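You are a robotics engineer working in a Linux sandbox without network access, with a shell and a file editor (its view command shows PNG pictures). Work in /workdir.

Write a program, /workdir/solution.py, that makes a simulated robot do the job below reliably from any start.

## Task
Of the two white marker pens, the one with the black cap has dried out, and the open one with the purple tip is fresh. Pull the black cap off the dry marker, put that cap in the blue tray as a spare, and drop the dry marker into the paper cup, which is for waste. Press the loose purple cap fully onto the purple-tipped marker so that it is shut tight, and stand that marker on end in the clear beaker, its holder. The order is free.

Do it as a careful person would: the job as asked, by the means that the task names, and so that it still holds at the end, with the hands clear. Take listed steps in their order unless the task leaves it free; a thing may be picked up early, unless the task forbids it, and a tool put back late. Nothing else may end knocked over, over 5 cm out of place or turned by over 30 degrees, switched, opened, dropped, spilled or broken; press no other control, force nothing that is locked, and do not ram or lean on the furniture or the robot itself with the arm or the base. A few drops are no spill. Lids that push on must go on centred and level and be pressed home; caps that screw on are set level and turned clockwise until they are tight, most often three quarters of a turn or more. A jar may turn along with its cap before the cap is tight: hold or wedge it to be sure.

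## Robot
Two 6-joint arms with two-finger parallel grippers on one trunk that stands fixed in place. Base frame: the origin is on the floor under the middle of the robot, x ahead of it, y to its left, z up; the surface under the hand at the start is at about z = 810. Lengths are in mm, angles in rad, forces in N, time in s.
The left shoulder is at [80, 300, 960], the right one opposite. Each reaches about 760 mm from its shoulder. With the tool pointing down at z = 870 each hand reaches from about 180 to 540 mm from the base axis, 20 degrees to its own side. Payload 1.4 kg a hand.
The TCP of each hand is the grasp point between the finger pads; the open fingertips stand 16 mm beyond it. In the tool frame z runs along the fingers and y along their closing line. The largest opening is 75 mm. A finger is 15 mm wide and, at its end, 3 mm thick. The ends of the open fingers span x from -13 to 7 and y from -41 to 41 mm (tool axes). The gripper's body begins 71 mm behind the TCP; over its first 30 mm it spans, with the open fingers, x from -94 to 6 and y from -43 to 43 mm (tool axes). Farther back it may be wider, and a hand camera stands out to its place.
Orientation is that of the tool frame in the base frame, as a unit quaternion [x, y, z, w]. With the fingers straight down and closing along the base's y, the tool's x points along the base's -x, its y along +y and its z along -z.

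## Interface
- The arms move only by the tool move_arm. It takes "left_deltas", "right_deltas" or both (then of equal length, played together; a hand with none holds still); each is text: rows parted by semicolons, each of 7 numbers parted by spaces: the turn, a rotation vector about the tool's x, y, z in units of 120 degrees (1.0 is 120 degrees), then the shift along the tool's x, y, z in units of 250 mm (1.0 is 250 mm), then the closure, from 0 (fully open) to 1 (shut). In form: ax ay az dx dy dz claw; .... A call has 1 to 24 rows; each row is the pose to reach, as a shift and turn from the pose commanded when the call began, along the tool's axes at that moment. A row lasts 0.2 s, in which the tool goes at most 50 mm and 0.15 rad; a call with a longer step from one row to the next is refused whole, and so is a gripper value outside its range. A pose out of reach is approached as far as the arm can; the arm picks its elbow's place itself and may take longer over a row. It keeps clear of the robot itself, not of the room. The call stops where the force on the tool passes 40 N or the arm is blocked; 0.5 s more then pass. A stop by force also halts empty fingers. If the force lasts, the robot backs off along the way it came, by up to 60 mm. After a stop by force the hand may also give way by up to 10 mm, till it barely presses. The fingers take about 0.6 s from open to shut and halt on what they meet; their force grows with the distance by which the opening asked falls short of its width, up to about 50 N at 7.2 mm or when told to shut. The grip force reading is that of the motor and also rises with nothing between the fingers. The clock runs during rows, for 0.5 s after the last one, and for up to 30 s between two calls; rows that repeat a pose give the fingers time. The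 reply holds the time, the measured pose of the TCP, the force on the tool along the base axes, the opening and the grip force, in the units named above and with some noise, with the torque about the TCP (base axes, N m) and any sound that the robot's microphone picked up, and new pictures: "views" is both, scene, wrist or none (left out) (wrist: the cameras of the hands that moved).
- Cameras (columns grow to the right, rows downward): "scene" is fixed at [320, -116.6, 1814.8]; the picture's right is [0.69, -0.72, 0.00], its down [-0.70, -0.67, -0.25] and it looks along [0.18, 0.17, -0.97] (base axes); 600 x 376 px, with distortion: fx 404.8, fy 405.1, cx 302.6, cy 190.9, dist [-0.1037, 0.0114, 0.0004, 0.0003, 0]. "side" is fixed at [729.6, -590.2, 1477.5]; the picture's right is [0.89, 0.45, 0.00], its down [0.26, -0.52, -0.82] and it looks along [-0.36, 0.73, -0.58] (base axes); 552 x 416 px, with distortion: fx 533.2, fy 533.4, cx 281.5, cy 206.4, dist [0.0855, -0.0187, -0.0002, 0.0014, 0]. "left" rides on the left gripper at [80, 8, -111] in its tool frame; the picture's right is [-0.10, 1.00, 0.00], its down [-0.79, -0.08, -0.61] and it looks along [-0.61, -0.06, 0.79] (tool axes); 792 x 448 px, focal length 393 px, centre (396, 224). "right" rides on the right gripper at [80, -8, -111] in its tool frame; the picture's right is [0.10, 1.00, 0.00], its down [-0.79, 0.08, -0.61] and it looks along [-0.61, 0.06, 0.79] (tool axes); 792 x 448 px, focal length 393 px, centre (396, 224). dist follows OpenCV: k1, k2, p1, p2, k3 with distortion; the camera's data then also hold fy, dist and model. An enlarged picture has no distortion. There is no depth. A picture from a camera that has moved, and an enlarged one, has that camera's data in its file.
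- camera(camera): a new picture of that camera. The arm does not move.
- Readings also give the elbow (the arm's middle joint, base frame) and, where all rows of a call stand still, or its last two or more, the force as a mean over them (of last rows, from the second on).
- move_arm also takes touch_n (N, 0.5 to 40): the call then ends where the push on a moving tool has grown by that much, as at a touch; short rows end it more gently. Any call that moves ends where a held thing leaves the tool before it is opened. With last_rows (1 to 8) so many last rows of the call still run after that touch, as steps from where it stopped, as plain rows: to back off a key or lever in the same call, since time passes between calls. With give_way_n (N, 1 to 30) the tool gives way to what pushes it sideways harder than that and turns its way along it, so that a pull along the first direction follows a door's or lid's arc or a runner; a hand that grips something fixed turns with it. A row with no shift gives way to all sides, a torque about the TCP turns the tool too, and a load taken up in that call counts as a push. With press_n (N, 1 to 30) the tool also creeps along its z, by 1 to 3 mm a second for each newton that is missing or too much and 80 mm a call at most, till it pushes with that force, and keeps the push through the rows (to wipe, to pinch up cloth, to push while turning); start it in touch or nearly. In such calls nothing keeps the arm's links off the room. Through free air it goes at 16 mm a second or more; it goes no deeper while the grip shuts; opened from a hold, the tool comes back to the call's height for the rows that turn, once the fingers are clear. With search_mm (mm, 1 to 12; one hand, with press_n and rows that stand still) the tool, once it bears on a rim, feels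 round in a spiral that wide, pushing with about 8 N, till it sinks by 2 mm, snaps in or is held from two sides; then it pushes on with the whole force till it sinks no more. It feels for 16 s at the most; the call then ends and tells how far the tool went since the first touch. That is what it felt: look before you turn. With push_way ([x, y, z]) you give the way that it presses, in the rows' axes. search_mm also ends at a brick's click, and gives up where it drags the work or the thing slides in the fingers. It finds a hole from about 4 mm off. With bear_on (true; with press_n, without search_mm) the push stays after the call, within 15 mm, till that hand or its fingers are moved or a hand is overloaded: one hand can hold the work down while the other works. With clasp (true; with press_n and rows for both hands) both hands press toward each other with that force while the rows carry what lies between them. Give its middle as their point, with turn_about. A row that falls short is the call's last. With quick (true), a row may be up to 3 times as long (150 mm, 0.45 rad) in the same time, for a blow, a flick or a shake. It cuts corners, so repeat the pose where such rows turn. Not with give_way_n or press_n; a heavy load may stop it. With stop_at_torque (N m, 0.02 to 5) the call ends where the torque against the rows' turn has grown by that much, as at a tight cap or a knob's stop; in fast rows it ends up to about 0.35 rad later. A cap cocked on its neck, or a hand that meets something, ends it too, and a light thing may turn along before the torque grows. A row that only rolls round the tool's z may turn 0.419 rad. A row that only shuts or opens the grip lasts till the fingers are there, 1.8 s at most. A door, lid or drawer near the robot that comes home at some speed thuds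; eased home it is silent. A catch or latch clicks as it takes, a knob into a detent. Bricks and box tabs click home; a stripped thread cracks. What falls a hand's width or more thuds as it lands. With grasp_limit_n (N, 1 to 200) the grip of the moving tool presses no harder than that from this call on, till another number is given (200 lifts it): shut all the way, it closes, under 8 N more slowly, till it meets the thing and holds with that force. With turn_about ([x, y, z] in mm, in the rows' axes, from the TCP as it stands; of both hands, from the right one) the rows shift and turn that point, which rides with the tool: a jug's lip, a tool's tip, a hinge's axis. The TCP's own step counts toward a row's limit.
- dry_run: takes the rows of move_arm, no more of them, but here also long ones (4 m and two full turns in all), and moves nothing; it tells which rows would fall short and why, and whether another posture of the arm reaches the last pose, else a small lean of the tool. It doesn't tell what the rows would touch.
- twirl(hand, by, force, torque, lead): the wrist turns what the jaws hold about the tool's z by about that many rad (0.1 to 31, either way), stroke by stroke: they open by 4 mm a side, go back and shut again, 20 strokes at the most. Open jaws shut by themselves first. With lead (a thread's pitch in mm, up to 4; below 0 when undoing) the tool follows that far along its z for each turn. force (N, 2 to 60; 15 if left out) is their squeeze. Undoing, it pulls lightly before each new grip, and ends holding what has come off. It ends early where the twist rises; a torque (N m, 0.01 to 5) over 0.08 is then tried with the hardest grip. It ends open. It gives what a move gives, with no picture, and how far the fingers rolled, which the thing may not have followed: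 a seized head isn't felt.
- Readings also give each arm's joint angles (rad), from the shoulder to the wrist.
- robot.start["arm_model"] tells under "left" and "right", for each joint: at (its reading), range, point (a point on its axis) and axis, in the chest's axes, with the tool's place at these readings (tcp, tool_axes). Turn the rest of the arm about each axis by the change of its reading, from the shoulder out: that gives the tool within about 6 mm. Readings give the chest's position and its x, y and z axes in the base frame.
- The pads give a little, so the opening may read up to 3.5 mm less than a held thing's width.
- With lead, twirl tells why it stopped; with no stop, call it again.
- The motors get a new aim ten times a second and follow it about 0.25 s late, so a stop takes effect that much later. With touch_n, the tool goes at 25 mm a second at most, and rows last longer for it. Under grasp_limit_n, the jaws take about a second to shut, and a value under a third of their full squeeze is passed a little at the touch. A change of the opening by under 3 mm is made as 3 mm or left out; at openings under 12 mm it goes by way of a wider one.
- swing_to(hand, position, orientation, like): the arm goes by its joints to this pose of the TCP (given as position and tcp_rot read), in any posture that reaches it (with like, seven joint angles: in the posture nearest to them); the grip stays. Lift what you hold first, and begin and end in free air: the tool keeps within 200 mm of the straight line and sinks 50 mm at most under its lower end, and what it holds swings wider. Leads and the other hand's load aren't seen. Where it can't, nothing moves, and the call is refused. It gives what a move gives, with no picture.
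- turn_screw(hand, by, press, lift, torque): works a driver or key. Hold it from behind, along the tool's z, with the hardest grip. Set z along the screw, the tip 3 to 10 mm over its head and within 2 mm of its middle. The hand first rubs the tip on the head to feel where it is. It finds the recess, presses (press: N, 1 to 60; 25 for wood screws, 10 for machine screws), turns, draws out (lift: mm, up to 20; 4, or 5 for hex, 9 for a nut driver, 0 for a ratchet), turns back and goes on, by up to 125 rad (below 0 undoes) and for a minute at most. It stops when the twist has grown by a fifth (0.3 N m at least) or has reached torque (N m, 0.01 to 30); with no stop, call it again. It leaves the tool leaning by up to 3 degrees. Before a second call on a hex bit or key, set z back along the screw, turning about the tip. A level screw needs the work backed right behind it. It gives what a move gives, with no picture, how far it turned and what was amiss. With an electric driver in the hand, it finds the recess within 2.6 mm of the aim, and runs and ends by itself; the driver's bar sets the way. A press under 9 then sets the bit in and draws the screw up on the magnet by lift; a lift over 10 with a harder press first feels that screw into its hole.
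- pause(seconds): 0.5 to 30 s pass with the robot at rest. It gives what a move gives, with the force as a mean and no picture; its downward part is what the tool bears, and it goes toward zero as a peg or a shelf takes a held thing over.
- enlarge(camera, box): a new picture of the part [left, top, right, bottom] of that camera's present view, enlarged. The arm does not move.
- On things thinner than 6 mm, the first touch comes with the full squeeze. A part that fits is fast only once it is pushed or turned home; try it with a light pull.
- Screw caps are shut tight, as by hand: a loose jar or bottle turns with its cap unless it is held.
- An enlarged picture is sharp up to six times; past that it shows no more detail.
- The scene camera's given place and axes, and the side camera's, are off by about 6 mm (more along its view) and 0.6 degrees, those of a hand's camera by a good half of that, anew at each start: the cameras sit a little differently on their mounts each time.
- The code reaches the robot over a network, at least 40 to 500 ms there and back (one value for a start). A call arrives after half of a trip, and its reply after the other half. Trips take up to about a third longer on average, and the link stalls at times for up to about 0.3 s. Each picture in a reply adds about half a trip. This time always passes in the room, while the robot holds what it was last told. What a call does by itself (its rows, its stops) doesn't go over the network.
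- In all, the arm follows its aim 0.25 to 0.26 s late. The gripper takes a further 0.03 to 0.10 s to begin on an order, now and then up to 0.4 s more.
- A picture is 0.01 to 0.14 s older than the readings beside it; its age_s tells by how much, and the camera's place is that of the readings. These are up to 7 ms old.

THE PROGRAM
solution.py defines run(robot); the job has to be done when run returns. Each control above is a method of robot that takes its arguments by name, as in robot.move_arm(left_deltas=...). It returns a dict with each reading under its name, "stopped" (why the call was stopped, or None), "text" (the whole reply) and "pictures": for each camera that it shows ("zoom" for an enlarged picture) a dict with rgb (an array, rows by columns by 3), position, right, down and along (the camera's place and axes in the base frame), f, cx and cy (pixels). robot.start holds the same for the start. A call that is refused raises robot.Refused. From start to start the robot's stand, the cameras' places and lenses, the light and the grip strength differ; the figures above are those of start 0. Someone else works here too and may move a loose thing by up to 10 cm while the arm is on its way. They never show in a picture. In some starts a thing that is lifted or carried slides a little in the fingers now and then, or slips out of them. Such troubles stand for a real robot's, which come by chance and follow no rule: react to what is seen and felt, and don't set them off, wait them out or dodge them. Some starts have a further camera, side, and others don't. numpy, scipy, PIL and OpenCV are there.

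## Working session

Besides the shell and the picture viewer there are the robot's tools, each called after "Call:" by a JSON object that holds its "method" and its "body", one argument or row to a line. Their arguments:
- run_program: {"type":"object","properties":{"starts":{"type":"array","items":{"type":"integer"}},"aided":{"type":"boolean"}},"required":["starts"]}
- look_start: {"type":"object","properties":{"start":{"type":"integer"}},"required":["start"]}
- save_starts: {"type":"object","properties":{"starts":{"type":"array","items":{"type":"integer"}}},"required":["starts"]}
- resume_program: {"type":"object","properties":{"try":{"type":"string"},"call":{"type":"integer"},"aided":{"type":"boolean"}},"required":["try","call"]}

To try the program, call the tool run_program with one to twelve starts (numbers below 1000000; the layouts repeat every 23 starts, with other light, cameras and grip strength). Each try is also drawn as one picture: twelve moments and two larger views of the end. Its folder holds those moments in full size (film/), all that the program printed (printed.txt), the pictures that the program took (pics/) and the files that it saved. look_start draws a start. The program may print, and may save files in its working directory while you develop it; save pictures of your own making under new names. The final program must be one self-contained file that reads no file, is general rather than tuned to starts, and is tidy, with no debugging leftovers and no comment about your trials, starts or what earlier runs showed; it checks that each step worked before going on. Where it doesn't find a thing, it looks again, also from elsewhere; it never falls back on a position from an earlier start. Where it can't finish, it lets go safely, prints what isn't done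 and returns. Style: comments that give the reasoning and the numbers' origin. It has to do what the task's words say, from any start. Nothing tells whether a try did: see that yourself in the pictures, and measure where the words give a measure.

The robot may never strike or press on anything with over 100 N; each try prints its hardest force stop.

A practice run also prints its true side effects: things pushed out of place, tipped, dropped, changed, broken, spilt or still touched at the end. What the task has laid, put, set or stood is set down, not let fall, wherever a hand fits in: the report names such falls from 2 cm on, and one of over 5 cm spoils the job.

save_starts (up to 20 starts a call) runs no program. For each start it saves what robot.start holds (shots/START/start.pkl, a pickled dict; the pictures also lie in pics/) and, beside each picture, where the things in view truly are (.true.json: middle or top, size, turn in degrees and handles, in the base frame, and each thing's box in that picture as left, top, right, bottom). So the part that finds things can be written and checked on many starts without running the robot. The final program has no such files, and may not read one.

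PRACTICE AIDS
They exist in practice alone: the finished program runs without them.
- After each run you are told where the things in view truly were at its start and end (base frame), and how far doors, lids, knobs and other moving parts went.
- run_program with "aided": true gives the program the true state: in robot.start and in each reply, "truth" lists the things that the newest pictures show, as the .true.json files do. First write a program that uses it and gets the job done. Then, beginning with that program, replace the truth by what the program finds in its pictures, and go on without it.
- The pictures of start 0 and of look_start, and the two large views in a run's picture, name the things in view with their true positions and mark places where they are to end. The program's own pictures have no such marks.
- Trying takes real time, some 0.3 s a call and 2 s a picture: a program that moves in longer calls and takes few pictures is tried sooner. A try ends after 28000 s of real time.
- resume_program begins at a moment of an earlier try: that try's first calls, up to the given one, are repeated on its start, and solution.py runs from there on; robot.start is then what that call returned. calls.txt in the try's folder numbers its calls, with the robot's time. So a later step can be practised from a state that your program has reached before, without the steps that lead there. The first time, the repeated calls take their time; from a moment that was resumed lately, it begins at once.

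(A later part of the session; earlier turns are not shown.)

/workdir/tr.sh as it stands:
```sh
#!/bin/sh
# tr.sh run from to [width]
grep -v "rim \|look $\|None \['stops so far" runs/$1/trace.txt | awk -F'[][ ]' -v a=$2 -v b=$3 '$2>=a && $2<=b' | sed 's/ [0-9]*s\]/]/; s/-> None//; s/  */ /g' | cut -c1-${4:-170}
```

Call:
{"method": "run_program", "body": {
  "starts": [0,1,2,3,5,6],
  "aided": true
}}

```text
start 0: the program ran to its end; ended at 855 s after 497 calls; force stops 0; side effects: board marker on the floor; board marker/cap on the floor; picture: runs/025_start0/film.png
truly, at the start (base frame, mm): marker middle [470.0, 161.0, 819.0], turned 0.0 degrees; paper cup middle [620.0, 110.0, 866.0], turned 0.0 degrees; marker middle [500.0, -89.0, 819.0], turned 0.0 degrees; beaker middle [560.0, -170.0, 875.0], turned 0.0 degrees; parts tray middle [550.0, 430.0, 845.0], turned 90.0 degrees; experiment module middle [590.0, -390.0, 860.0], turned 0.0 degrees; marker cap middle [470.0, 108.0, 819.0], turned 0.0 degrees; marker cap middle [460.0, 70.0, 831.0], turned 0.0 degrees; first desk left drawer middle [542.0, 370.0, 691.0], slid to 0.0 (shut 0.0, open 320.0); first desk right drawer middle [542.0, -230.0, 691.0], slid to 0.0 (shut 0.0, open 320.0); first power console voltage knob middle [751.0, 330.0, 925.0], turned to -0.0 degrees (shut 0.0, open 228.0); first power console direct voltage knob middle [751.0, -280.0, 930.0], turned to 0.0 degrees (shut 0.0, open 240.0); first power console direct current switch middle [755.0, -180.0, 910.0], turned to -7.0 degrees (shut -7.0, open 7.0); first power console start button middle [755.0, 522.0, 890.0], slid to -0.0 (shut 0.0, open 3.0)
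truly, at the end (base frame, mm): marker middle [472.0, 12.0, 819.0], turned 60.0 degrees; paper cup middle [620.0, 110.0, 866.0], turned 0.0 degrees; beaker middle [560.0, -170.0, 875.0], turned 0.0 degrees; parts tray middle [550.0, 431.0, 845.0], turned 90.0 degrees; marker cap middle [547.0, 440.0, 823.0], turned -89.0 degrees; fuse holder middle [459.0, -347.0, 680.0], turned -90.0 degrees; experiment module middle [590.0, -390.0, 860.0], turned 0.0 degrees
truly, parts that move: first desk left drawer slides from 0 (shut) to 320 (open) mm: 0 at the start, 0 to 0 on the way, 0 at the end; first desk right drawer slides from 0 (shut) to 320 (open) mm: 0 at the start, 0 to 0 on the way, 0 at the end; first power console voltage knob turns from 0 (shut) to 228 (open) degrees: -0 at the start, -0 to -0 on the way, -0 at the end; first power console direct voltage knob turns from 0 (shut) to 240 (open) degrees: 0 at the start, 0 to 0 on the way, 0 at the end; first power console direct current switch turns from -7 (shut) to 7 (open) degrees: -7 at the start, -7 to -7 on the way, -7 at the end; first power console start button slides from 0 (shut) to 3 (open) mm: -0 at the start, -0 to -0 on the way, -0 at the end; first power console stop button slides from 0 (shut) to 3 (open) mm: -0 at the start, -0 to -0 on the way, -0 at the end; first resistance box tens knob turns from 0 (shut) to 270 (open) degrees: 0 at the start, 0 to 0 on the way, 0 at the end
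[99] Setback: the fingers landed on the purple marker
[137] CHAOS drop purple marker False [510. 138. 964.] [ 0.2 -1.   0.2]
[141] Setback: the purple marker slipped out of the fingers
[231] CHAOS drop purple marker True [ 471. -216. 1012.] [-0.1 -0.2  1. ]
[235] Setback: the purple marker slipped out of the fingers
[317] CHAOS drop black marker True [470. 173. 929.] [0.8 0.5 0.3]
[321] Setback: the black marker slipped out of the fingers
[431] Setback: no free way for the right arm
[438] Setback: no free way for the right arm
[445] Setback: no free way for the right arm
[452] Setback: no free way for the right arm
[459] Setback: no free way for the right arm
[466] Setback: no free way for the right arm
[473] Setback: no free way for the right arm
[480] Setback: no free way for the right arm
[497] NOT DONE: the purple marker is not seen in the beaker.
[497] The black cap is in the tray.
[497] NOT DONE: the black marker is not seen in the cup.

start 1: the program ran to its end; ended at 932 s after 561 calls; force stops 0; side effects: none; picture: runs/025_start1/film.png
truly, at the start (base frame, mm): marker middle [420.0, 111.0, 819.0], turned 0.0 degrees; paper cup middle [570.0, 60.0, 866.0], turned 0.0 degrees; marker middle [450.0, -139.0, 819.0], turned 0.0 degrees; beaker middle [510.0, -220.0, 875.0], turned 0.0 degrees; parts tray middle [500.0, 380.0, 845.0], turned 90.0 degrees; terminal strip middle [411.0, -280.0, 671.0], turned -86.0 degrees; first desk right drawer middle [492.0, -280.0, 691.0], slid to 0.0 (shut 0.0, open 320.0); first desk left drawer middle [492.0, 320.0, 691.0], slid to 0.0 (shut 0.0, open 320.0); experiment module middle [540.0, -440.0, 860.0], turned 0.0 degrees; marker cap middle [420.0, 58.0, 819.0], turned 0.0 degrees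; marker cap middle [410.0, 20.0, 831.0], turned 0.0 degrees; first power console direct voltage knob middle [701.0, -330.0, 930.0], turned to 0.0 degrees (shut 0.0, open 240.0); first power console direct current switch middle [705.0, -230.0, 910.0], turned to -7.0 degrees (shut -7.0, open 7.0)
truly, at the end (base frame, mm): marker middle [581.0, 75.0, 872.0], turned -41.0 degrees; paper cup middle [569.0, 60.0, 866.0], turned 0.0 degrees; marker middle [508.0, -217.0, 888.0], turned -40.0 degrees; beaker middle [506.0, -219.0, 875.0], turned -2.0 degrees; marker cap middle [435.0, 348.0, 823.0], turned 136.0 degrees; parts tray middle [500.0, 380.0, 845.0], turned 90.0 degrees; fuse holder middle [409.0, -397.0, 680.0], turned -90.0 degrees; experiment module middle [540.0, -440.0, 860.0], turned 0.0 degrees
truly, parts that move: first desk right drawer slides from 0 (shut) to 320 (open) mm: 0 at the start, 0 to 0 on the way, 0 at the end; first desk left drawer slides from 0 (shut) to 320 (open) mm: 0 at the start, 0 to 0 on the way, 0 at the end; first power console direct voltage knob turns from 0 (shut) to 240 (open) degrees: 0 at the start, 0 to 0 on the way, 0 at the end; first power console direct current switch turns from -7 (shut) to 7 (open) degrees: -7 at the start, -7 to -7 on the way, -7 at the end; first reverse contactor plunger slides from 0 (shut) to 5 (open) mm: -0 at the start, -0 to -0 on the way, -0 at the end; first contactor module reverse button slides from 0 (shut) to 3 (open) mm: -0 at the start, -0 to -0 on the way, -0 at the end; first resistance box tens knob turns from 0 (shut) to 270 (open) degrees: 0 at the start, 0 to 0 on the way, 0 at the end; first forward contactor plunger slides from 0 (shut) to 5 (open) mm: -0 at the start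, -0 to -0 on the way, -0 at the end
[77] CHAOS drop purple cap True [ 423. -175.  928.] [0. 0. 1.]
[81] Setback: the purple cap slipped out of the fingers
[116] CHAOS drop purple cap True [ 408. -182.  879.] [-0.3 -0.9 -0. ]
[120] Setback: the purple cap slipped out of the fingers
[182] CHAOS drop black cap True [494. 256. 945.] [0.8 0.5 0.1]
[186] Setback: the black cap slipped out of the fingers
[368] Setback: a hand is held back by something
[561] The purple marker is in the beaker.
[561] The black cap is in the tray.
[561] The black marker is in the cup.

start 2: the program ran to its end; ended at 374 s after 303 calls; force stops 0; side effects: none; picture: runs/025_start2/film.png
truly, at the start (base frame, mm): marker middle [420.0, 161.0, 819.0], turned 0.0 degrees; paper cup middle [570.0, 110.0, 866.0], turned 0.0 degrees; marker middle [450.0, -89.0, 819.0], turned 0.0 degrees; beaker middle [510.0, -170.0, 875.0], turned 0.0 degrees; experiment module middle [540.0, -390.0, 860.0], turned 0.0 degrees; first desk right drawer middle [492.0, -230.0, 691.0], slid to 0.0 (shut 0.0, open 320.0); marker cap middle [420.0, 108.0, 819.0], turned 0.0 degrees; parts tray middle [500.0, 430.0, 845.0], turned 90.0 degrees; marker cap middle [410.0, 70.0, 831.0], turned 0.0 degrees; first desk left drawer middle [492.0, 370.0, 691.0], slid to 0.0 (shut 0.0, open 320.0); first power console direct voltage knob middle [701.0, -280.0, 930.0], turned to 0.0 degrees (shut 0.0, open 240.0); first power console direct current switch middle [705.0, -180.0, 910.0], turned to -7.0 degrees (shut -7.0, open 7.0); first power console voltage knob middle [701.0, 330.0, 925.0], turned to -0.0 degrees (shut 0.0, open 228.0)
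truly, at the end (base frame, mm): marker middle [579.0, 125.0, 872.0], turned -37.0 degrees; paper cup middle [569.0, 109.0, 866.0], turned 0.0 degrees; marker middle [419.0, 12.0, 819.0], turned 1.0 degrees; beaker middle [510.0, -170.0, 875.0], turned 0.0 degrees; parts tray middle [500.0, 430.0, 845.0], turned 90.0 degrees; marker cap middle [500.0, 428.0, 823.0], turned -179.0 degrees; experiment module middle [540.0, -390.0, 860.0], turned 0.0 degrees; fuse holder middle [409.0, -347.0, 680.0], turned -90.0 degrees; first desk left drawer middle [492.0, 370.0, 691.0], slid to 0.0 (shut 0.0, open 320.0); marker cap middle [490.0, -221.0, 819.0], turned 73.0 degrees
truly, parts that move: first desk right drawer slides from 0 (shut) to 320 (open) mm: 0 at the start, 0 to 0 on the way, 0 at the end; first desk left drawer slides from 0 (shut) to 320 (open) mm: 0 at the start, 0 to 0 on the way, 0 at the end; first power console direct voltage knob turns from 0 (shut) to 240 (open) degrees: 0 at the start, 0 to 0 on the way, 0 at the end; first power console direct current switch turns from -7 (shut) to 7 (open) degrees: -7 at the start, -7 to -7 on the way, -7 at the end; first power console voltage knob turns from 0 (shut) to 228 (open) degrees: -0 at the start, -0 to -0 on the way, -0 at the end; first voltmeter input switch turns from -7 (shut) to 7 (open) degrees: -7 at the start, -7 to -7 on the way, -7 at the end; first reverse contactor plunger slides from 0 (shut) to 5 (open) mm: -0 at the start, -0 to -0 on the way, -0 at the end; first power console start button slides from 0 (shut) to 3 (open) mm: -0 at the start, -0 to -0 on the way, -0 at the end
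[73] CHAOS drop purple cap True [ 417. -150.  941.] [0. 0. 1.]
[77] Setback: the purple cap slipped out of the fingers
[87] Setback: no way to take the purple cap
[261] Setback: no way to take the purple cap
[267] Setback: no way to take the purple cap
[273] Setback: no way to take the purple cap
[279] Setback: no way to take the purple cap
[285] Setback: no way to take the purple cap
[291] Setback: no way to take the purple cap
[297] Setback: no way to take the purple cap
[303] Setback: no way to take the purple cap
[303] NOT DONE: the purple marker is not seen in the beaker.
[303] The black cap is in the tray.
[303] The black marker is in the cup.

start 3: the program ran to its end; ended at 1210 s after 779 calls; force stops 0; side effects: none; picture: runs/025_start3/film.png
truly, at the start (base frame, mm): marker middle [470.0, 161.0, 819.0], turned 0.0 degrees; paper cup middle [620.0, 110.0, 866.0], turned 0.0 degrees; marker middle [500.0, -89.0, 819.0], turned 0.0 degrees; beaker middle [560.0, -170.0, 875.0], turned 0.0 degrees; parts tray middle [550.0, 430.0, 845.0], turned 90.0 degrees; experiment module middle [590.0, -390.0, 860.0], turned 0.0 degrees; marker cap middle [470.0, 108.0, 819.0], turned 0.0 degrees; marker cap middle [460.0, 70.0, 831.0], turned 0.0 degrees; first desk right drawer middle [542.0, -230.0, 691.0], slid to 0.0 (shut 0.0, open 320.0); first desk left drawer middle [542.0, 370.0, 691.0], slid to 0.0 (shut 0.0, open 320.0); first power console direct voltage knob middle [751.0, -280.0, 930.0], turned to 0.0 degrees (shut 0.0, open 240.0); first power console voltage knob middle [751.0, 330.0, 925.0], turned to -0.0 degrees (shut 0.0, open 228.0); first power console direct current switch middle [755.0, -180.0, 910.0], turned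 to -7.0 degrees (shut -7.0, open 7.0); first power console start button middle [755.0, 522.0, 890.0], slid to -0.0 (shut 0.0, open 3.0)
truly, at the end (base frame, mm): marker middle [460.0, 44.0, 819.0], turned -59.0 degrees; paper cup middle [620.0, 110.0, 866.0], turned 0.0 degrees; marker middle [561.0, -171.0, 888.0], turned -29.0 degrees; beaker middle [560.0, -170.0, 875.0], turned 0.0 degrees; parts tray middle [550.0, 430.0, 845.0], turned 90.0 degrees; fuse holder middle [459.0, -347.0, 680.0], turned -90.0 degrees; experiment module middle [590.0, -390.0, 860.0], turned 0.0 degrees
truly, parts that move: first desk right drawer slides from 0 (shut) to 320 (open) mm: 0 at the start, 0 to 0 on the way, 0 at the end; first desk left drawer slides from 0 (shut) to 320 (open) mm: 0 at the start, 0 to 0 on the way, 0 at the end; first power console direct voltage knob turns from 0 (shut) to 240 (open) degrees: 0 at the start, 0 to 0 on the way, 0 at the end; first power console voltage knob turns from 0 (shut) to 228 (open) degrees: -0 at the start, -0 to -0 on the way, -0 at the end; first power console direct current switch turns from -7 (shut) to 7 (open) degrees: -7 at the start, -7 to -7 on the way, -7 at the end; first power console start button slides from 0 (shut) to 3 (open) mm: -0 at the start, -0 to -0 on the way, -0 at the end; first reverse contactor plunger slides from 0 (shut) to 5 (open) mm: -0 at the start, -0 to -0 on the way, -0 at the end; first contactor module stop button slides from 0 (shut) to 3 (open) mm: -0 at the start, -0 to -0 on the way, -0 at the end
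[77] CHAOS drop purple cap True [479.  11. 901.] [0. 0. 1.]
[81] Setback: the purple cap slipped out of the fingers
[106] Setback: a hand is held back by something
[144] Setback: the black marker slipped out of the fingers
[220] CHAOS drop purple marker False [ 439. -106.  857.] [ 1.  -0.3 -0.1]
[224] Setback: the purple marker slipped out of the fingers
[259] CHAOS drop purple cap True [470.  11. 876.] [-0.9 -0.3 -0. ]
[263] Setback: the purple cap slipped out of the fingers
[294] Setback: the black marker slipped out of the fingers
[330] Setback: the hands have no place to meet
[339] Setback: the hands have no place to meet
[585] Setback: the right camera does not show marker and cap clearly
[595] Setback: a move ended early: out of reach
[779] NOT DONE: the purple marker is not seen in the beaker.
[779] NOT DONE: the black cap is not seen in the tray.
[779] NOT DONE: the black marker is not seen in the cup.

start 5: the program ran to its end; ended at 1340 s after 759 calls; force stops 0; side effects: board marker on the floor; tray relays was pushed out of place; picture: runs/025_start5/film.png
truly, at the start (base frame, mm): marker middle [420.0, 161.0, 819.0], turned 0.0 degrees; paper cup middle [570.0, 110.0, 866.0], turned 0.0 degrees; marker middle [450.0, -89.0, 819.0], turned 0.0 degrees; beaker middle [510.0, -170.0, 875.0], turned 0.0 degrees; experiment module middle [540.0, -390.0, 860.0], turned 0.0 degrees; first desk right drawer middle [492.0, -230.0, 691.0], slid to 0.0 (shut 0.0, open 320.0); marker cap middle [420.0, 108.0, 819.0], turned 0.0 degrees; parts tray middle [500.0, 430.0, 845.0], turned 90.0 degrees; marker cap middle [410.0, 70.0, 831.0], turned 0.0 degrees; first desk left drawer middle [492.0, 370.0, 691.0], slid to 0.0 (shut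 0.0, open 320.0); first power console direct voltage knob middle [701.0, -280.0, 930.0], turned to 0.0 degrees (shut 0.0, open 240.0); first power console direct current switch middle [705.0, -180.0, 910.0], turned to -7.0 degrees (shut -7.0, open 7.0); first power console voltage knob middle [701.0, 330.0, 925.0], turned to -0.0 degrees (shut 0.0, open 228.0)
truly, at the end (base frame, mm): marker middle [457.0, 52.0, 819.0], turned 60.0 degrees; paper cup middle [570.0, 110.0, 866.0], turned 0.0 degrees; marker middle [323.0, -468.0, 9.0], turned 112.0 degrees; beaker middle [531.0, -110.0, 875.0], turned 1.0 degrees; parts tray middle [506.0, 487.0, 845.0], turned 87.0 degrees; experiment module middle [540.0, -390.0, 860.0], turned 0.0 degrees; fuse holder middle [409.0, -347.0, 680.0], turned -90.0 degrees; first desk left drawer middle [492.0, 370.0, 691.0], slid to 0.0 (shut 0.0, open 320.0)
truly, parts that move: first desk right drawer slides from 0 (shut) to 320 (open) mm: 0 at the start, 0 to 0 on the way, 0 at the end; first desk left drawer slides from 0 (shut) to 320 (open) mm: 0 at the start, 0 to 0 on the way, 0 at the end; first power console direct voltage knob turns from 0 (shut) to 240 (open) degrees: 0 at the start, 0 to 0 on the way, 0 at the end; first power console direct current switch turns from -7 (shut) to 7 (open) degrees: -7 at the start, -7 to -7 on the way, -7 at the end; first power console voltage knob turns from 0 (shut) to 228 (open) degrees: -0 at the start, -0 to -0 on the way, -0 at the end; first voltmeter input switch turns from -7 (shut) to 7 (open) degrees: -7 at the start, -7 to -7 on the way, -7 at the end; first reverse contactor plunger slides from 0 (shut) to 5 (open) mm: -0 at the start, -0 to -0 on the way, -0 at the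 end; first power console start button slides from 0 (shut) to 3 (open) mm: -0 at the start, -0 to -0 on the way, -0 at the end
[190] CHAOS drop purple cap True [ 500. -188.  960.] [-0.1 -0.1  1. ]
[194] Setback: the purple cap slipped out of the fingers
[203] CHAOS drop purple marker False [426.  62. 942.] [ 0.3 -0.9  0.2]
[207] Setback: the purple marker slipped out of the fingers
[312] CHAOS drop black marker True [379. 242. 952.] [0.8 0.5 0.4]
[316] Setback: the black marker slipped out of the fingers
[489] Setback: the hands have no place to meet
[524] Setback: the hands have no place to meet
[533] Setback: a hand is held back by something
[694] Setback: no free way for the right arm
[699] Setback: no free way for the right arm
[703] Setback: no free way for the right arm
[708] Setback: no free way for the right arm
[713] Setback: no free way for the right arm
[718] Setback: no free way for the right arm
[722] Setback: no free way for the right arm
[759] NOT DONE: the purple marker is not seen in the beaker.
[759] NOT DONE: the black cap is not seen in the tray.
[759] NOT DONE: the black marker is not seen in the cup.

start 6: the program ran to its end; ended at 593 s after 421 calls; force stops 0; side effects: none; picture: runs/025_start6/film.png
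truly, at the start (base frame, mm): marker middle [470.0, 161.0, 819.0], turned 0.0 degrees; paper cup middle [620.0, 110.0, 866.0], turned 0.0 degrees; marker middle [500.0, -89.0, 819.0], turned 0.0 degrees; beaker middle [560.0, -170.0, 875.0], turned 0.0 degrees; parts tray middle [550.0, 430.0, 845.0], turned 90.0 degrees; experiment module middle [590.0, -390.0, 860.0], turned 0.0 degrees; marker cap middle [470.0, 108.0, 819.0], turned 0.0 degrees; marker cap middle [460.0, 70.0, 831.0], turned 0.0 degrees; first desk right drawer middle [542.0, -230.0, 691.0], slid to 0.0 (shut 0.0, open 320.0); first desk left drawer middle [542.0, 370.0, 691.0], slid to 0.0 (shut 0.0, open 320.0); first power console direct voltage knob middle [751.0, -280.0, 930.0], turned to 0.0 degrees (shut 0.0, open 240.0); first power console voltage knob middle [751.0, 330.0, 925.0], turned to -0.0 degrees (shut 0.0, open 228.0); first power console direct current switch middle [755.0, -180.0, 910.0], turned to -7.0 degrees (shut -7.0, open 7.0); first power console start button middle [755.0, 522.0, 890.0], slid to -0.0 (shut 0.0, open 3.0)
truly, at the end (base frame, mm): marker middle [620.0, 124.0, 872.0], turned 176.0 degrees; paper cup middle [614.0, 109.0, 866.0], turned -3.0 degrees; marker middle [570.0, -158.0, 888.0], turned -92.0 degrees; beaker middle [563.0, -162.0, 875.0], turned 1.0 degrees; parts tray middle [550.0, 430.0, 845.0], turned 90.0 degrees; marker cap middle [544.0, 427.0, 823.0], turned -91.0 degrees; fuse holder middle [459.0, -347.0, 680.0], turned -90.0 degrees; experiment module middle [590.0, -390.0, 860.0], turned 0.0 degrees
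truly, parts that move: first desk right drawer slides from 0 (shut) to 320 (open) mm: 0 at the start, 0 to 0 on the way, 0 at the end; first desk left drawer slides from 0 (shut) to 320 (open) mm: 0 at the start, 0 to 0 on the way, 0 at the end; first power console direct voltage knob turns from 0 (shut) to 240 (open) degrees: 0 at the start, 0 to 0 on the way, 0 at the end; first power console voltage knob turns from 0 (shut) to 228 (open) degrees: -0 at the start, -0 to -0 on the way, -0 at the end; first power console direct current switch turns from -7 (shut) to 7 (open) degrees: -7 at the start, -7 to -7 on the way, -7 at the end; first power console start button slides from 0 (shut) to 3 (open) mm: -0 at the start, -0 to -0 on the way, -0 at the end; first power console stop button slides from 0 (shut) to 3 (open) mm: -0 at the start, -0 to -0 on the way, -0 at the end; first power console emergency stop button slides from 0 (shut) to 8 (open) mm: 0 at the start, 0 to 0 on the way, 0 at the end
[100] CHAOS drop purple marker False [486. -58. 870.] [-0.1 -1.   0.2]
[104] Setback: the purple marker slipped out of the fingers
[202] CHAOS drop purple marker True [ 543. -235. 1029.] [-0.1 -0.   1. ]
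[206] Setback: the purple marker slipped out of the fingers
[293] CHAOS drop black marker True [433.  40. 961.] [0.9 0.5 0.1]
[297] Setback: the black marker slipped out of the fingers
[421] The purple marker is in the beaker.
[421] The black cap is in the tray.
[421] The black marker is in the cup.
```

```bash
cd /workdir && ./tr.sh 025_start5 316 545 210 | grep -v "drive\|route n" | head -110
```

```text
[316] TRUE slip left black marker: off(tool) [ 6.8 69.4 118.9] tilt believed 68 true 90 cap off [ 11.8 74.6 139.5] len 52.6 axis true [-0.91 0.1 0.39] believed [-1. 0. 0.]
[316] TRUE slip [('', [418.0, 251.0, 819.0], -69.0, 90), ('', [323.0, -468.0, 9.0], 112.0, 90), (' cap', [467.0, 270.0, 819.0], -69.0, 90)]
[316] travel left T[446.7 88.8 984.1] z[ 0.25 -0.32 -0.91] x[-0.3 -0.92 0.24] !! the black marker slipped out of the fingers
[316] /take_barrel !! the black marker slipped out of the fingers
[316] PRINT Setback: the black marker slipped out of the fingers
[316] recover 
[316] stand_by left
[317] travel left T[179.5 512.8 975. ] z[ 0.09 0.15 -0.98] x[-0.49 -0.85 -0.17] off 5.4
[317] stand_by right
[327] travel left T[ 389.5 304.9 1020. ] z[ 0.42 0. -0.91] x[-0.91 -0. -0.42] 20 off 3.5
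[329] travel left T[179.5 512.8 975. ] z[ 0.09 0.15 -0.98] x[-0.49 -0.85 -0.17] off 2.5
[331] travel left T[ 329.8 115.7 1020. ] z[ 0.35 -0.24 -0.91] x[-0.74 0.52 -0.42] 20 off 3.3
[337] travel left T[179.5 512.8 975. ] z[ 0.09 0.15 -0.98] x[-0.49 -0.85 -0.17] off 3.1
[338] travel left T[ 358.6 444.4 1020. ] z[ 0.38 0.18 -0.91] x[-0.82 -0.38 -0.42] 20 off 3.4
[340] travel left T[179.5 512.8 975. ] z[ 0.09 0.15 -0.98] x[-0.49 -0.85 -0.17] off 3.3
[341] travel right T[ 375.4 -306.3 1020. ] z[ 0.42 -0. -0.91] x[-0.91 0. -0.42] 20 off 4.1
[348] travel right T[ 165.4 -514.2 975. ] z[ 0.09 -0.15 -0.98] x[-0.49 0.85 -0.17] off 2.9
[350] travel right T[ 315.7 -117.1 1020. ] z[ 0.35 0.24 -0.91] x[-0.74 -0.52 -0.42] 20 off 3.8
[358] travel right T[ 165.4 -514.2 975. ] z[ 0.09 -0.15 -0.98] x[-0.49 0.85 -0.17] off 3.3
[359] travel right T[ 344.5 -445.8 1020. ] z[ 0.38 -0.18 -0.91] x[-0.82 0.38 -0.42] 20 off 2.7
[361] travel right T[ 165.4 -514.2 975. ] z[ 0.09 -0.15 -0.98] x[-0.49 0.85 -0.17] off 2.9
[361] /look cup:[570. 111. 922.] beaker:[ 531. -110. 940.] tray:[504. 436. 880.] [ 88. 129.] black marker:black marker+ [445.3 264.9 819. ] [0.94 0.35 0. ] fit#108
[361] plan_grasps black marker+ [445.3 264.9 819. ] [0.94 0.35 0. ] [1: left .. left] [1: 24 .. 24] -> 
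[361] plan_grasps black marker+ [445.3 264.9 819. ] [0.94 0.35 0. ] [1: right .. right] [1: 24 .. 24] -> 
[361] relocate black marker+ [445.3 264.9 819. ] [0.94 0.35 0. ]
[361] plan_grasps black marker+ [445.3 264.9 819. ] [0.94 0.35 0. ] [7: -68 .. 24] -> [55: grasp(left turn 180 lean 30 s -68 o 42) .. grasp(left turn 180 lean 45 s 24 o 32)] 
[361] pick black marker+ [445.3 264.9 819. ] [0.94 0.35 0. ] grasp(left turn 180 lean 30 s -68 o 42)
[361] stand_by right
[364] travel left T[374.1 238.2 878.4] z[ 0.47 0.18 -0.87] x[-0.81 -0.3 -0.5 ] off 1.1
[368] sight left black marker+ [445.3 264.9 819. ] [0.94 0.35 0. ] -> black marker+ [447.7 263.3 819. ] [0.94 0.35 0. ] fit#108
[370] sight left black marker+ [447.7 263.3 819. ] [0.94 0.35 0. ] -> black marker+ [447.9 264.3 819. ] [0.94 0.35 0. ] fit#109
[376] lower left 15 [376.26 237.07 827.21] lag [ 2.59 -0.76 9.14] F [-2.3 1.3 7.9]
[377] grip left 0 16.7 [378.06 236.56 827.41]
[379] TRUE pick left black marker: off(tool) [ 1.9 -1.8 -0.7] tilt believed 89 true 92 cap off [ 2.2 -1. -1. ] len 52.6 axis true [-0.87 0.02 0.5 ] believed [-0.87 0. 0.5 ]
[379] put_aside left
[379] plan_laying left black marker+ [-61.1 0. 46.1] [-0.87 0. 0.5 ] [14: [414.83 10. 810. ] .. [ 454.83 -120. 810. ]] 810.00 -> T[414.8 62.2 828.4] z[-0. -0.5 -0.87] x[ 0. 0.87 -0.5 ] 
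[379] stand_by right
[382] travel left T[414.8 62.2 878.4] z[-0. -0.5 -0.87] x[ 0. 0.87 -0.5 ] off 1.8
[389] lower left 22 [419.46 57.8 829.72] lag [ 4.93 -2.11 10.43] F [-0.2 1. 3.8]
[390] grip left 32.00 31.7 [421.94 57.2 830.05]
[393] travel left T[179.5 512.8 975. ] z[ 0.09 0.15 -0.98] x[-0.49 -0.85 -0.17] off 3.5
[394] TRUE put_aside [('', [418.0, 14.0, 819.0], 1.0, 90), ('', [323.0, -468.0, 9.0], 112.0, 90)]
[394] stand_by left
[394] stand_by right
[403] travel left T[ 389.5 304.9 1020. ] z[ 0.42 0. -0.91] x[-0.91 -0. -0.42] 20 off 3.2
[405] travel left T[179.5 512.8 975. ] z[ 0.09 0.15 -0.98] x[-0.49 -0.85 -0.17] off 3.9
[407] travel left T[ 329.8 115.7 1020. ] z[ 0.35 -0.24 -0.91] x[-0.74 0.52 -0.42] 20 off 3.8
[413] travel left T[179.5 512.8 975. ] z[ 0.09 0.15 -0.98] x[-0.49 -0.85 -0.17] off 3.3
[414] travel left T[ 358.6 444.4 1020. ] z[ 0.38 0.18 -0.91] x[-0.82 -0.38 -0.42] 20 off 2.0
[416] travel left T[179.5 512.8 975. ] z[ 0.09 0.15 -0.98] x[-0.49 -0.85 -0.17] off 5.9
[417] travel right T[ 375.4 -306.3 1020. ] z[ 0.42 -0. -0.91] x[-0.91 0. -0.42] 20 off 3.8
[424] travel right T[ 165.4 -514.2 975. ] z[ 0.09 -0.15 -0.98] x[-0.49 0.85 -0.17] off 2.0
[426] travel right T[ 315.7 -117.1 1020. ] z[ 0.35 0.24 -0.91] x[-0.74 -0.52 -0.42] 20 off 3.2
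[434] travel right T[ 165.4 -514.2 975. ] z[ 0.09 -0.15 -0.98] x[-0.49 0.85 -0.17] off 3.1
[435] travel right T[ 344.5 -445.8 1020. ] z[ 0.38 -0.18 -0.91] x[-0.82 0.38 -0.42] 20 off 5.0
[437] travel right T[ 165.4 -514.2 975. ] z[ 0.09 -0.15 -0.98] x[-0.49 0.85 -0.17] off 2.8
[437] /look cup:[570. 111. 922.] beaker:[ 531. -110. 940.] tray:[504. 436. 880.] [ 88. 129.] black marker:black marker+ [416.7 -16.3 819. ] [ 0.01 -1. 0. ] fit#127
[437] plan_grasps black marker+ [416.7 -16.3 819. ] [ 0.01 -1. 0. ] [1: left .. left] [1: 24 .. 24] -> [10: grasp(left turn 180 lean 38 s 24 o 42) .. grasp(left turn 180 lean 45 s 24 o 32)] 
[437] pick black marker+ [416.7 -16.3 819. ] [ 0.01 -1. 0. ] grasp(left turn 180 lean 38 s 24 o 42)
[437] stand_by right
[440] travel left T[416.9 -30.4 877.9] z[ 0.01 -0.62 -0.79] x[-0.01 0.79 -0.62] off 1.5
[444] sight left black marker+ [416.7 -16.3 819. ] [ 0.01 -1. 0. ] -> black marker+ [414.6 -26.1 819. ] [ 0.02 -1. 0. ] fit#127
[447] sight left black marker+ [414.6 -26.1 819. ] [ 0.02 -1. 0. ] -> black marker+ [415. -22.7 819. ] [ 0.02 -1. 0. ] fit#128
[453] lower left 15 [414.51 -38.24 830.45] lag [ 2.17 -1.49 14. ] F [-0.4 1.5 5.5]
[454] grip left 0 16.9 [415.2 -39.23 830.47]
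[456] TRUE pick left black marker: off(tool) [ 7.2 2.5 -1.7] tilt believed 89 true 91 cap off [ 7.1 3.2 -1.7] len 53.0 axis true [-0.79 0.01 0.61] believed [-0.79 0. 0.62]
[456] stand_by right
[460] stand_by left
[461] travel left T[389.8 350. 925. ] z[ 0.72 -0.27 -0.64] x[-0.6 0.23 -0.77] off 2.8
[470] travel right T[ 375.4 -306.3 1020. ] z[ 0.42 -0. -0.91] x[-0.91 0. -0.42] 20 off 3.9
[476] travel right T[ 165.4 -514.2 975. ] z[ 0.09 -0.15 -0.98] x[-0.49 0.85 -0.17] off 2.7
[478] travel right T[ 315.7 -117.1 1020. ] z[ 0.35 0.24 -0.91] x[-0.74 -0.52 -0.42] 20 off 5.5
[486] travel right T[ 165.4 -514.2 975. ] z[ 0.09 -0.15 -0.98] x[-0.49 0.85 -0.17] off 3.4
[487] travel right T[ 344.5 -445.8 1020. ] z[ 0.38 -0.18 -0.91] x[-0.82 0.38 -0.42] 20 off 5.3
[489] travel right T[ 165.4 -514.2 975. ] z[ 0.09 -0.15 -0.98] x[-0.49 0.85 -0.17] off 4.7
[489] /look tray:[504. 436. 880.] [ 88. 129.] cup:[570. 112. 922.] beaker:[ 531. -110. 940.] fit#143
[489] take_barrel left -1
[489] plan_insertion right black marker [59.8 0. 38.3] [0.87 0. 0.5 ] cup -> [11: T[ 547.6 94.2 1041.2] z[ 0.76 0.6 -0.26] x[-0.2 -0.16 -0.97] .. T[567.2 109.7 935.4] z[ 0.68 0.54 -0.49] x[-0.39 -0.31 -0.87]] 
[489] plan_meeting right black marker [59.8 0. 38.3] [0.87 0. 0.5 ] left black cap [16.6 0. -1.7] [-0.79 0. 0.62] [414.83 10. 810. ] -1 
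[489] plan_insertion right black marker [48.3 0. 53.3] [0.71 0. 0.71] cup -> [11: T[ 547.2 93.8 1042. ] z[ 0.68 0.54 -0.5 ] x[-0.39 -0.31 -0.87] .. T[561. 104.8 934.8] z[ 0.63 0.5 -0.6 ] x[-0.47 -0.37 -0.8 ]] 
[489] plan_meeting right black marker [48.3 0. 53.3] [0.71 0. 0.71] left black cap [16.6 0. -1.7] [-0.79 0. 0.62] [414.83 10. 810. ] -1 
[489] plan_insertion right black marker [67. 0. 20.8] [0.97 0. 0.26] cup -> [11: T[ 567.4 111.4 1044.6] z[ 0.94 0.22 -0.26] x[-0.25 -0.06 -0.97] .. T[567.4 111.4 934.6] z[ 0.94 0.22 -0.26] x[-0.25 -0.06 -0.97]]
[489] plan_meeting right black marker [67. 0. 20.8] [0.97 0. 0.26] left black cap [16.6 0. -1.7] [-0.79 0. 0.62] [414.83 10. 810. ] -1 
[489] plan_meeting right black marker [33.2 0. 64.8] [0.5 0. 0.87] left black cap [16.6 0. -1.7] [-0.79 0. 0.62] [414.83 10. 810. ] -1 
[489] /take_barrel !! the hands have no place to meet
[489] PRINT Setback: the hands have no place to meet
[489] recover 
[490] TRUE before locate_held left black marker: off(tool) [ 6.3 -3.3 -5.1] tilt believed 79 true 78 cap off [ 5.8 -2.3 -5.2] len 53.3 axis true [-0.79 0.02 0.61] believed [-0.79 0. 0.62]
[490] locate_held left
[491] /locate_held black marker+ [16.6 0. -1.7] [-0.79 0. 0.62] fit#143
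[492] TRUE locate_held left black marker: off(tool) [ 6.3 -3.3 -5.1] tilt believed 79 true 78 cap off [ 5.8 -2.3 -5.2] len 53.3 axis true [-0.79 0.02 0.61] believed [-0.79 0. 0.62]
[492] stand_by right
[496] stand_by left
[497] travel left T[469.8 150. 890. ] z[ 0.11 -0.13 -0.98] x[-0.64 0.75 -0.17] off 4.2
[504] travel right T[ 375.4 -306.3 1020. ] z[ 0.42 -0. -0.91] x[-0.91 0. -0.42] 20 off 6.1
[511] travel right T[ 165.4 -514.2 975. ] z[ 0.09 -0.15 -0.98] x[-0.49 0.85 -0.17] off 3.8
[513] travel right T[ 315.7 -117.1 1020. ] z[ 0.35 0.24 -0.91] x[-0.74 -0.52 -0.42] 20 off 4.5
[521] travel right T[ 165.4 -514.2 975. ] z[ 0.09 -0.15 -0.98] x[-0.49 0.85 -0.17] off 4.0
[522] travel right T[ 344.5 -445.8 1020. ] z[ 0.38 -0.18 -0.91] x[-0.82 0.38 -0.42] 20 off 3.3
[524] travel right T[ 165.4 -514.2 975. ] z[ 0.09 -0.15 -0.98] x[-0.49 0.85 -0.17] off 4.8
[524] /look tray:[504. 436. 880.] [ 88. 129.] cup:[570. 111. 922.] beaker:[ 531. -110. 940.] fit#158
[524] take_barrel left -1
[524] plan_insertion right black marker [59.8 0. 38.3] [0.87 0. 0.5 ] cup -> [11: T[ 547.6 93.2 1041.2] z[ 0.76 0.6 -0.26] x[-0.2 -0.16 -0.97] .. T[567.2 108.7 935.4] z[ 0.68 0.54 -0.49] x[-0.39 -0.31 -0.87]] 
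[524] plan_meeting right black marker [59.8 0. 38.3] [0.87 0. 0.5 ] left black cap [16.6 0. -1.7] [-0.79 0. 0.62] [414.83 10. 810. ] -1 
[524] plan_insertion right black marker [48.3 0. 53.3] [0.71 0. 0.71] cup -> [11: T[ 547.2 92.9 1042. ] z[ 0.68 0.54 -0.5 ] x[-0.39 -0.31 -0.87] .. T[561. 103.8 934.8] z[ 0.63 0.5 -0.6 ] x[-0.47 -0.37 -0.8 ]] 
[524] plan_meeting right black marker [48.3 0. 53.3] [0.71 0. 0.71] left black cap [16.6 0. -1.7] [-0.79 0. 0.62] [414.83 10. 810. ] -1 
[524] plan_insertion right black marker [67. 0. 20.8] [0.97 0. 0.26] cup -> [11: T[ 567.8 109.5 1044.6] z[ 0.8 0.54 -0.26] x[-0.21 -0.15 -0.97] .. T[567.8 109.5 934.6] z[ 0.8 0.54 -0.26] x[-0.21 -0.15 -0.97]] 
[524] plan_meeting right black marker [67. 0. 20.8] [0.97 0. 0.26] left black cap [16.6 0. -1.7] [-0.79 0. 0.62] [414.83 10. 810. ] -1 
[524] plan_meeting right black marker [33.2 0. 64.8] [0.5 0. 0.87] left black cap [16.6 0. -1.7] [-0.79 0. 0.62] [414.83 10. 810. ] -1 
[524] /take_barrel !! the hands have no place to meet
```

View /workdir/runs/025_start5/film.png

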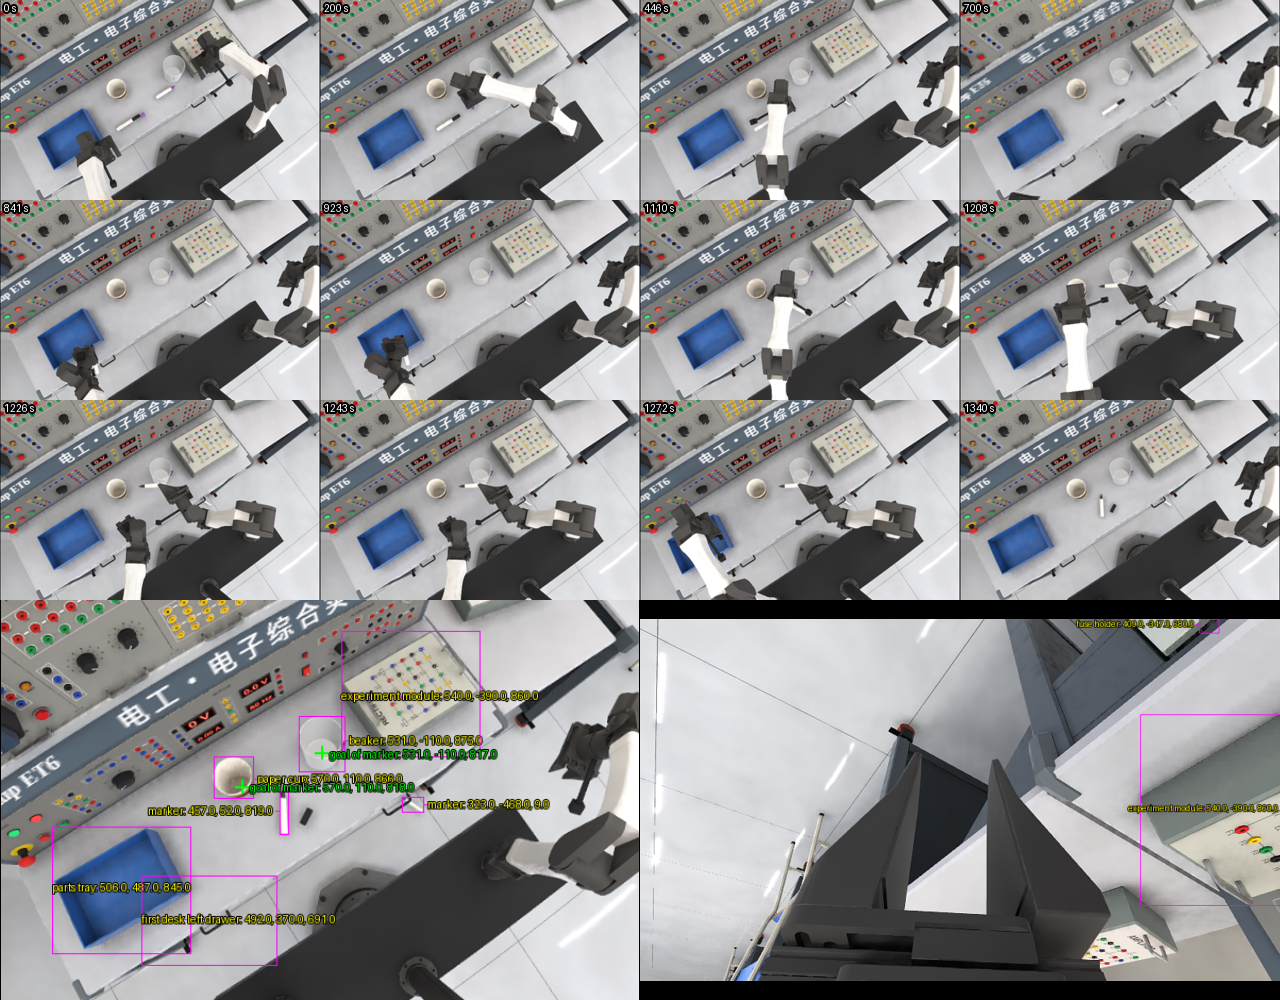

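```bash
cd /workdir && ./tr.sh 025_start5 524 705 230 | grep -v "drive\|route n\|plan_insertion\|plan_meeting\|travel right T\[ \(165\|375\|315\|344\)\|travel left T\[\(179\| 389\| 329\| 358\)\|sight\|lower\|grip" | head -70; grep -c . runs/025_start5/calls.txt; sed -n '526,536p' runs/025_start5/calls.txt | cut -c1-200
```

```text
[524] /look tray:[504. 436. 880.] [ 88. 129.] cup:[570. 111. 922.] beaker:[ 531. -110. 940.] fit#158
[524] take_barrel left -1
[524] /take_barrel !! the hands have no place to meet
[524] PRINT Setback: the hands have no place to meet
[524] recover 
[525] TRUE before locate_held left black marker: off(tool) [ 4.8 -0.8 -3. ] tilt believed 63 true 117 cap off [-250.3 -171.8 97.8] len 367.7 axis true [-0.81 -0.47 0.36] believed [-0.79 0. 0.62]
[525] locate_held left
[526] /locate_held black marker+ [16.6 0. -1.7] [-0.79 0. 0.62] fit#158
[527] TRUE locate_held left black marker: off(tool) [ 4.8 -0.8 -3. ] tilt believed 63 true 117 cap off [ 4.4 0.4 -3.3] len 53.2 axis true [-0.79 0.02 0.61] believed [-0.79 0. 0.62]
[527] stand_by right
[531] stand_by left
[533] travel left T[429.8 350. 890. ] z[ 0.71 -0.28 -0.64] x[-0.6 0.24 -0.77] !! a hand is held back by something
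[533] /stand_by !! a hand is held back by something
[533] /look !! a hand is held back by something
[533] PRINT Setback: a hand is held back by something
[533] recover 
[536] TRUE before locate_held left black marker: off(tool) [ 6.1 -2.9 -5.5] tilt believed 75 true 74 cap off [ 6.2 -2.4 -6.1] len 52.6 axis true [-0.79 0.01 0.61] believed [-0.79 0. 0.62]
[536] locate_held left
[537] /locate_held black marker+ [16.6 0. -1.7] [-0.79 0. 0.62] fit#161
[538] TRUE locate_held left black marker: off(tool) [ 6.1 -2.9 -5.5] tilt believed 75 true 74 cap off [ 6.2 -2.4 -6.1] len 52.6 axis true [-0.79 0.01 0.61] believed [-0.79 0. 0.62]
[538] stand_by right
[542] stand_by left
[543] travel left T[469.8 150. 890. ] z[ 0.11 -0.13 -0.98] x[-0.64 0.75 -0.17] off 2.6
[569] /look tray:[504. 436. 880.] [ 88. 129.] cup:[570. 111. 922.] beaker:[ 531. -110. 940.] fit#175
[569] put_aside left
[569] plan_laying left black marker+ [16.6 0. -1.7] [-0.79 0. 0.62] [14: [414.83 10. 810. ] .. [ 454.83 -120. 810. ]] 810.00 -> T[447.4 28.8 831.5] z[ 0.56 0.32 -0.77] x[-0.66 -0.38 -0.64] 
[569] stand_by right
[571] travel left T[447.4 28.8 881.5] z[ 0.56 0.32 -0.77] x[-0.66 -0.38 -0.64] off 2.9
[583] TRUE put_aside [('', [405.0, 1.0, 819.0], 121.0, 90), ('', [323.0, -468.0, 9.0], 112.0, 90)]
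[583] stand_by left
[583] stand_by right
[621] /look cup:[570. 112. 922.] beaker:[ 531. -110. 940.] tray:[504. 436. 880.] [ 88. 129.] black marker:black marker+ [429.3 17.6 819. ] [ 0.86 0.51 -0. ] purple marker:purple marker [ 565.5 -226.7 819. ] [ 0.54 -0.84 0. ] fit#1
[621] plan_grasps black marker+ [429.3 17.6 819. ] [ 0.86 0.51 -0. ] [1: left .. left] [1: 24 .. 24] -> [18: grasp(left turn 180 lean 20 s 24 o 42) .. grasp(left turn 0 lean 0 s 24 o 32)] 
[621] pick black marker+ [429.3 17.6 819. ] [ 0.86 0.51 -0. ] grasp(left turn 180 lean 20 s 24 o 42)
[621] stand_by right
[624] travel left T[445.2 27.2 878.4] z[ 0.29 0.18 -0.94] x[-0.81 -0.48 -0.34] off 2.1
[640] TRUE pick left black marker: off(tool) [ 7.8 -2.1 0.5] tilt believed 89 true 91 cap off [ 8.1 -3.2 0.9] len 52.8 axis true [-0.94 -0.02 0.35] believed [-0.94 0. 0.34]
[640] stand_by right
[646] stand_by left
[648] travel left T[389.8 350. 960. ] z[ 0.72 -0.27 -0.64] x[-0.6 0.23 -0.77] off 2.6
[676] /look tray:[504. 437. 880.] [ 88. 127.] cup:[570. 111. 922.] beaker:[ 531. -111. 940.] fit#200
[676] take_barrel left -1
[678] travel left T[469.9 82.7 994.9] z[ 0.44 0.11 -0.89] x[-0.2 -0.95 -0.22] off 0.7
[681] travel right T[421.5 -47.7 999.9] z[0.99 0.17 0.01] x[-0.17 0.98 -0.12] off 0.8
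[686] uncap 
[692] TEXT None ['heard: pop']
[692] pull -> True 
[693] TRUE uncap left black cap: off(tool) [ 7.1 0.2 -2.7] tilt believed 83 true 84
[693] TRUE uncap right black marker: off(tool) [-1.7 -1.5 4. ] tilt believed 84 true 96
[693] stand_by left
[694] travel left T[469.8 350. 890. ] z[ 0.08 0.16 -0.98] x[-0.44 -0.88 -0.17] off 6.4
[694] stand_by right
[694] travel right T[ 469.8 -350. 890. ] z[ 0.08 -0.15 -0.98] x[-0.44 0.88 -0.17] !! no free way for the right arm
[694] /stand_by !! no free way for the right arm
[694] /look !! no free way for the right arm
[694] PRINT Setback: no free way for the right arm
[694] recover 
[696] TRUE before locate_held left black cap: off(tool) [ 7.1 -0.2 -1.9] tilt believed 80 true 101
[696] TRUE before locate_held right black marker: off(tool) [-2.5 -1.6 4.1] tilt believed 84 true 96
[696] locate_held right
[697] /locate_held black marker [59.8 0. 38.3] [0.87 0. 0.5 ] fit#202
[698] TRUE locate_held left black cap: off(tool) [ 7.1 -0.2 -1.9] tilt believed 80 true 101
[698] TRUE locate_held right black marker: off(tool) [-2.5 -1.6 4.1] tilt believed 84 true 96
[698] stand_by left
[699] travel left T[389.8 150. 925. ] z[ 0.76 0.05 -0.64] x[-0.64 -0.04 -0.77] off 2.4
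[699] stand_by right
[699] travel right T[ 469.8 -350. 890. ] z[ 0.08 -0.15 -0.98] x[-0.44 0.88 -0.17] !! no free way for the right arm
[699] /stand_by !! no free way for the right arm
[699] /look !! no free way for the right arm
[699] PRINT Setback: no free way for the right arm
759
526 908.3 s enlarge
527 908.6 s camera
528 908.7 s camera
529 908.9 s enlarge
530 912.9 s enlarge
531 913.2 s enlarge
532 919.1 s move_arm
533 920.1 s move_arm
534 920.9 s swing_to
535 922.1 s move_arm
536 922.2 s camera
```

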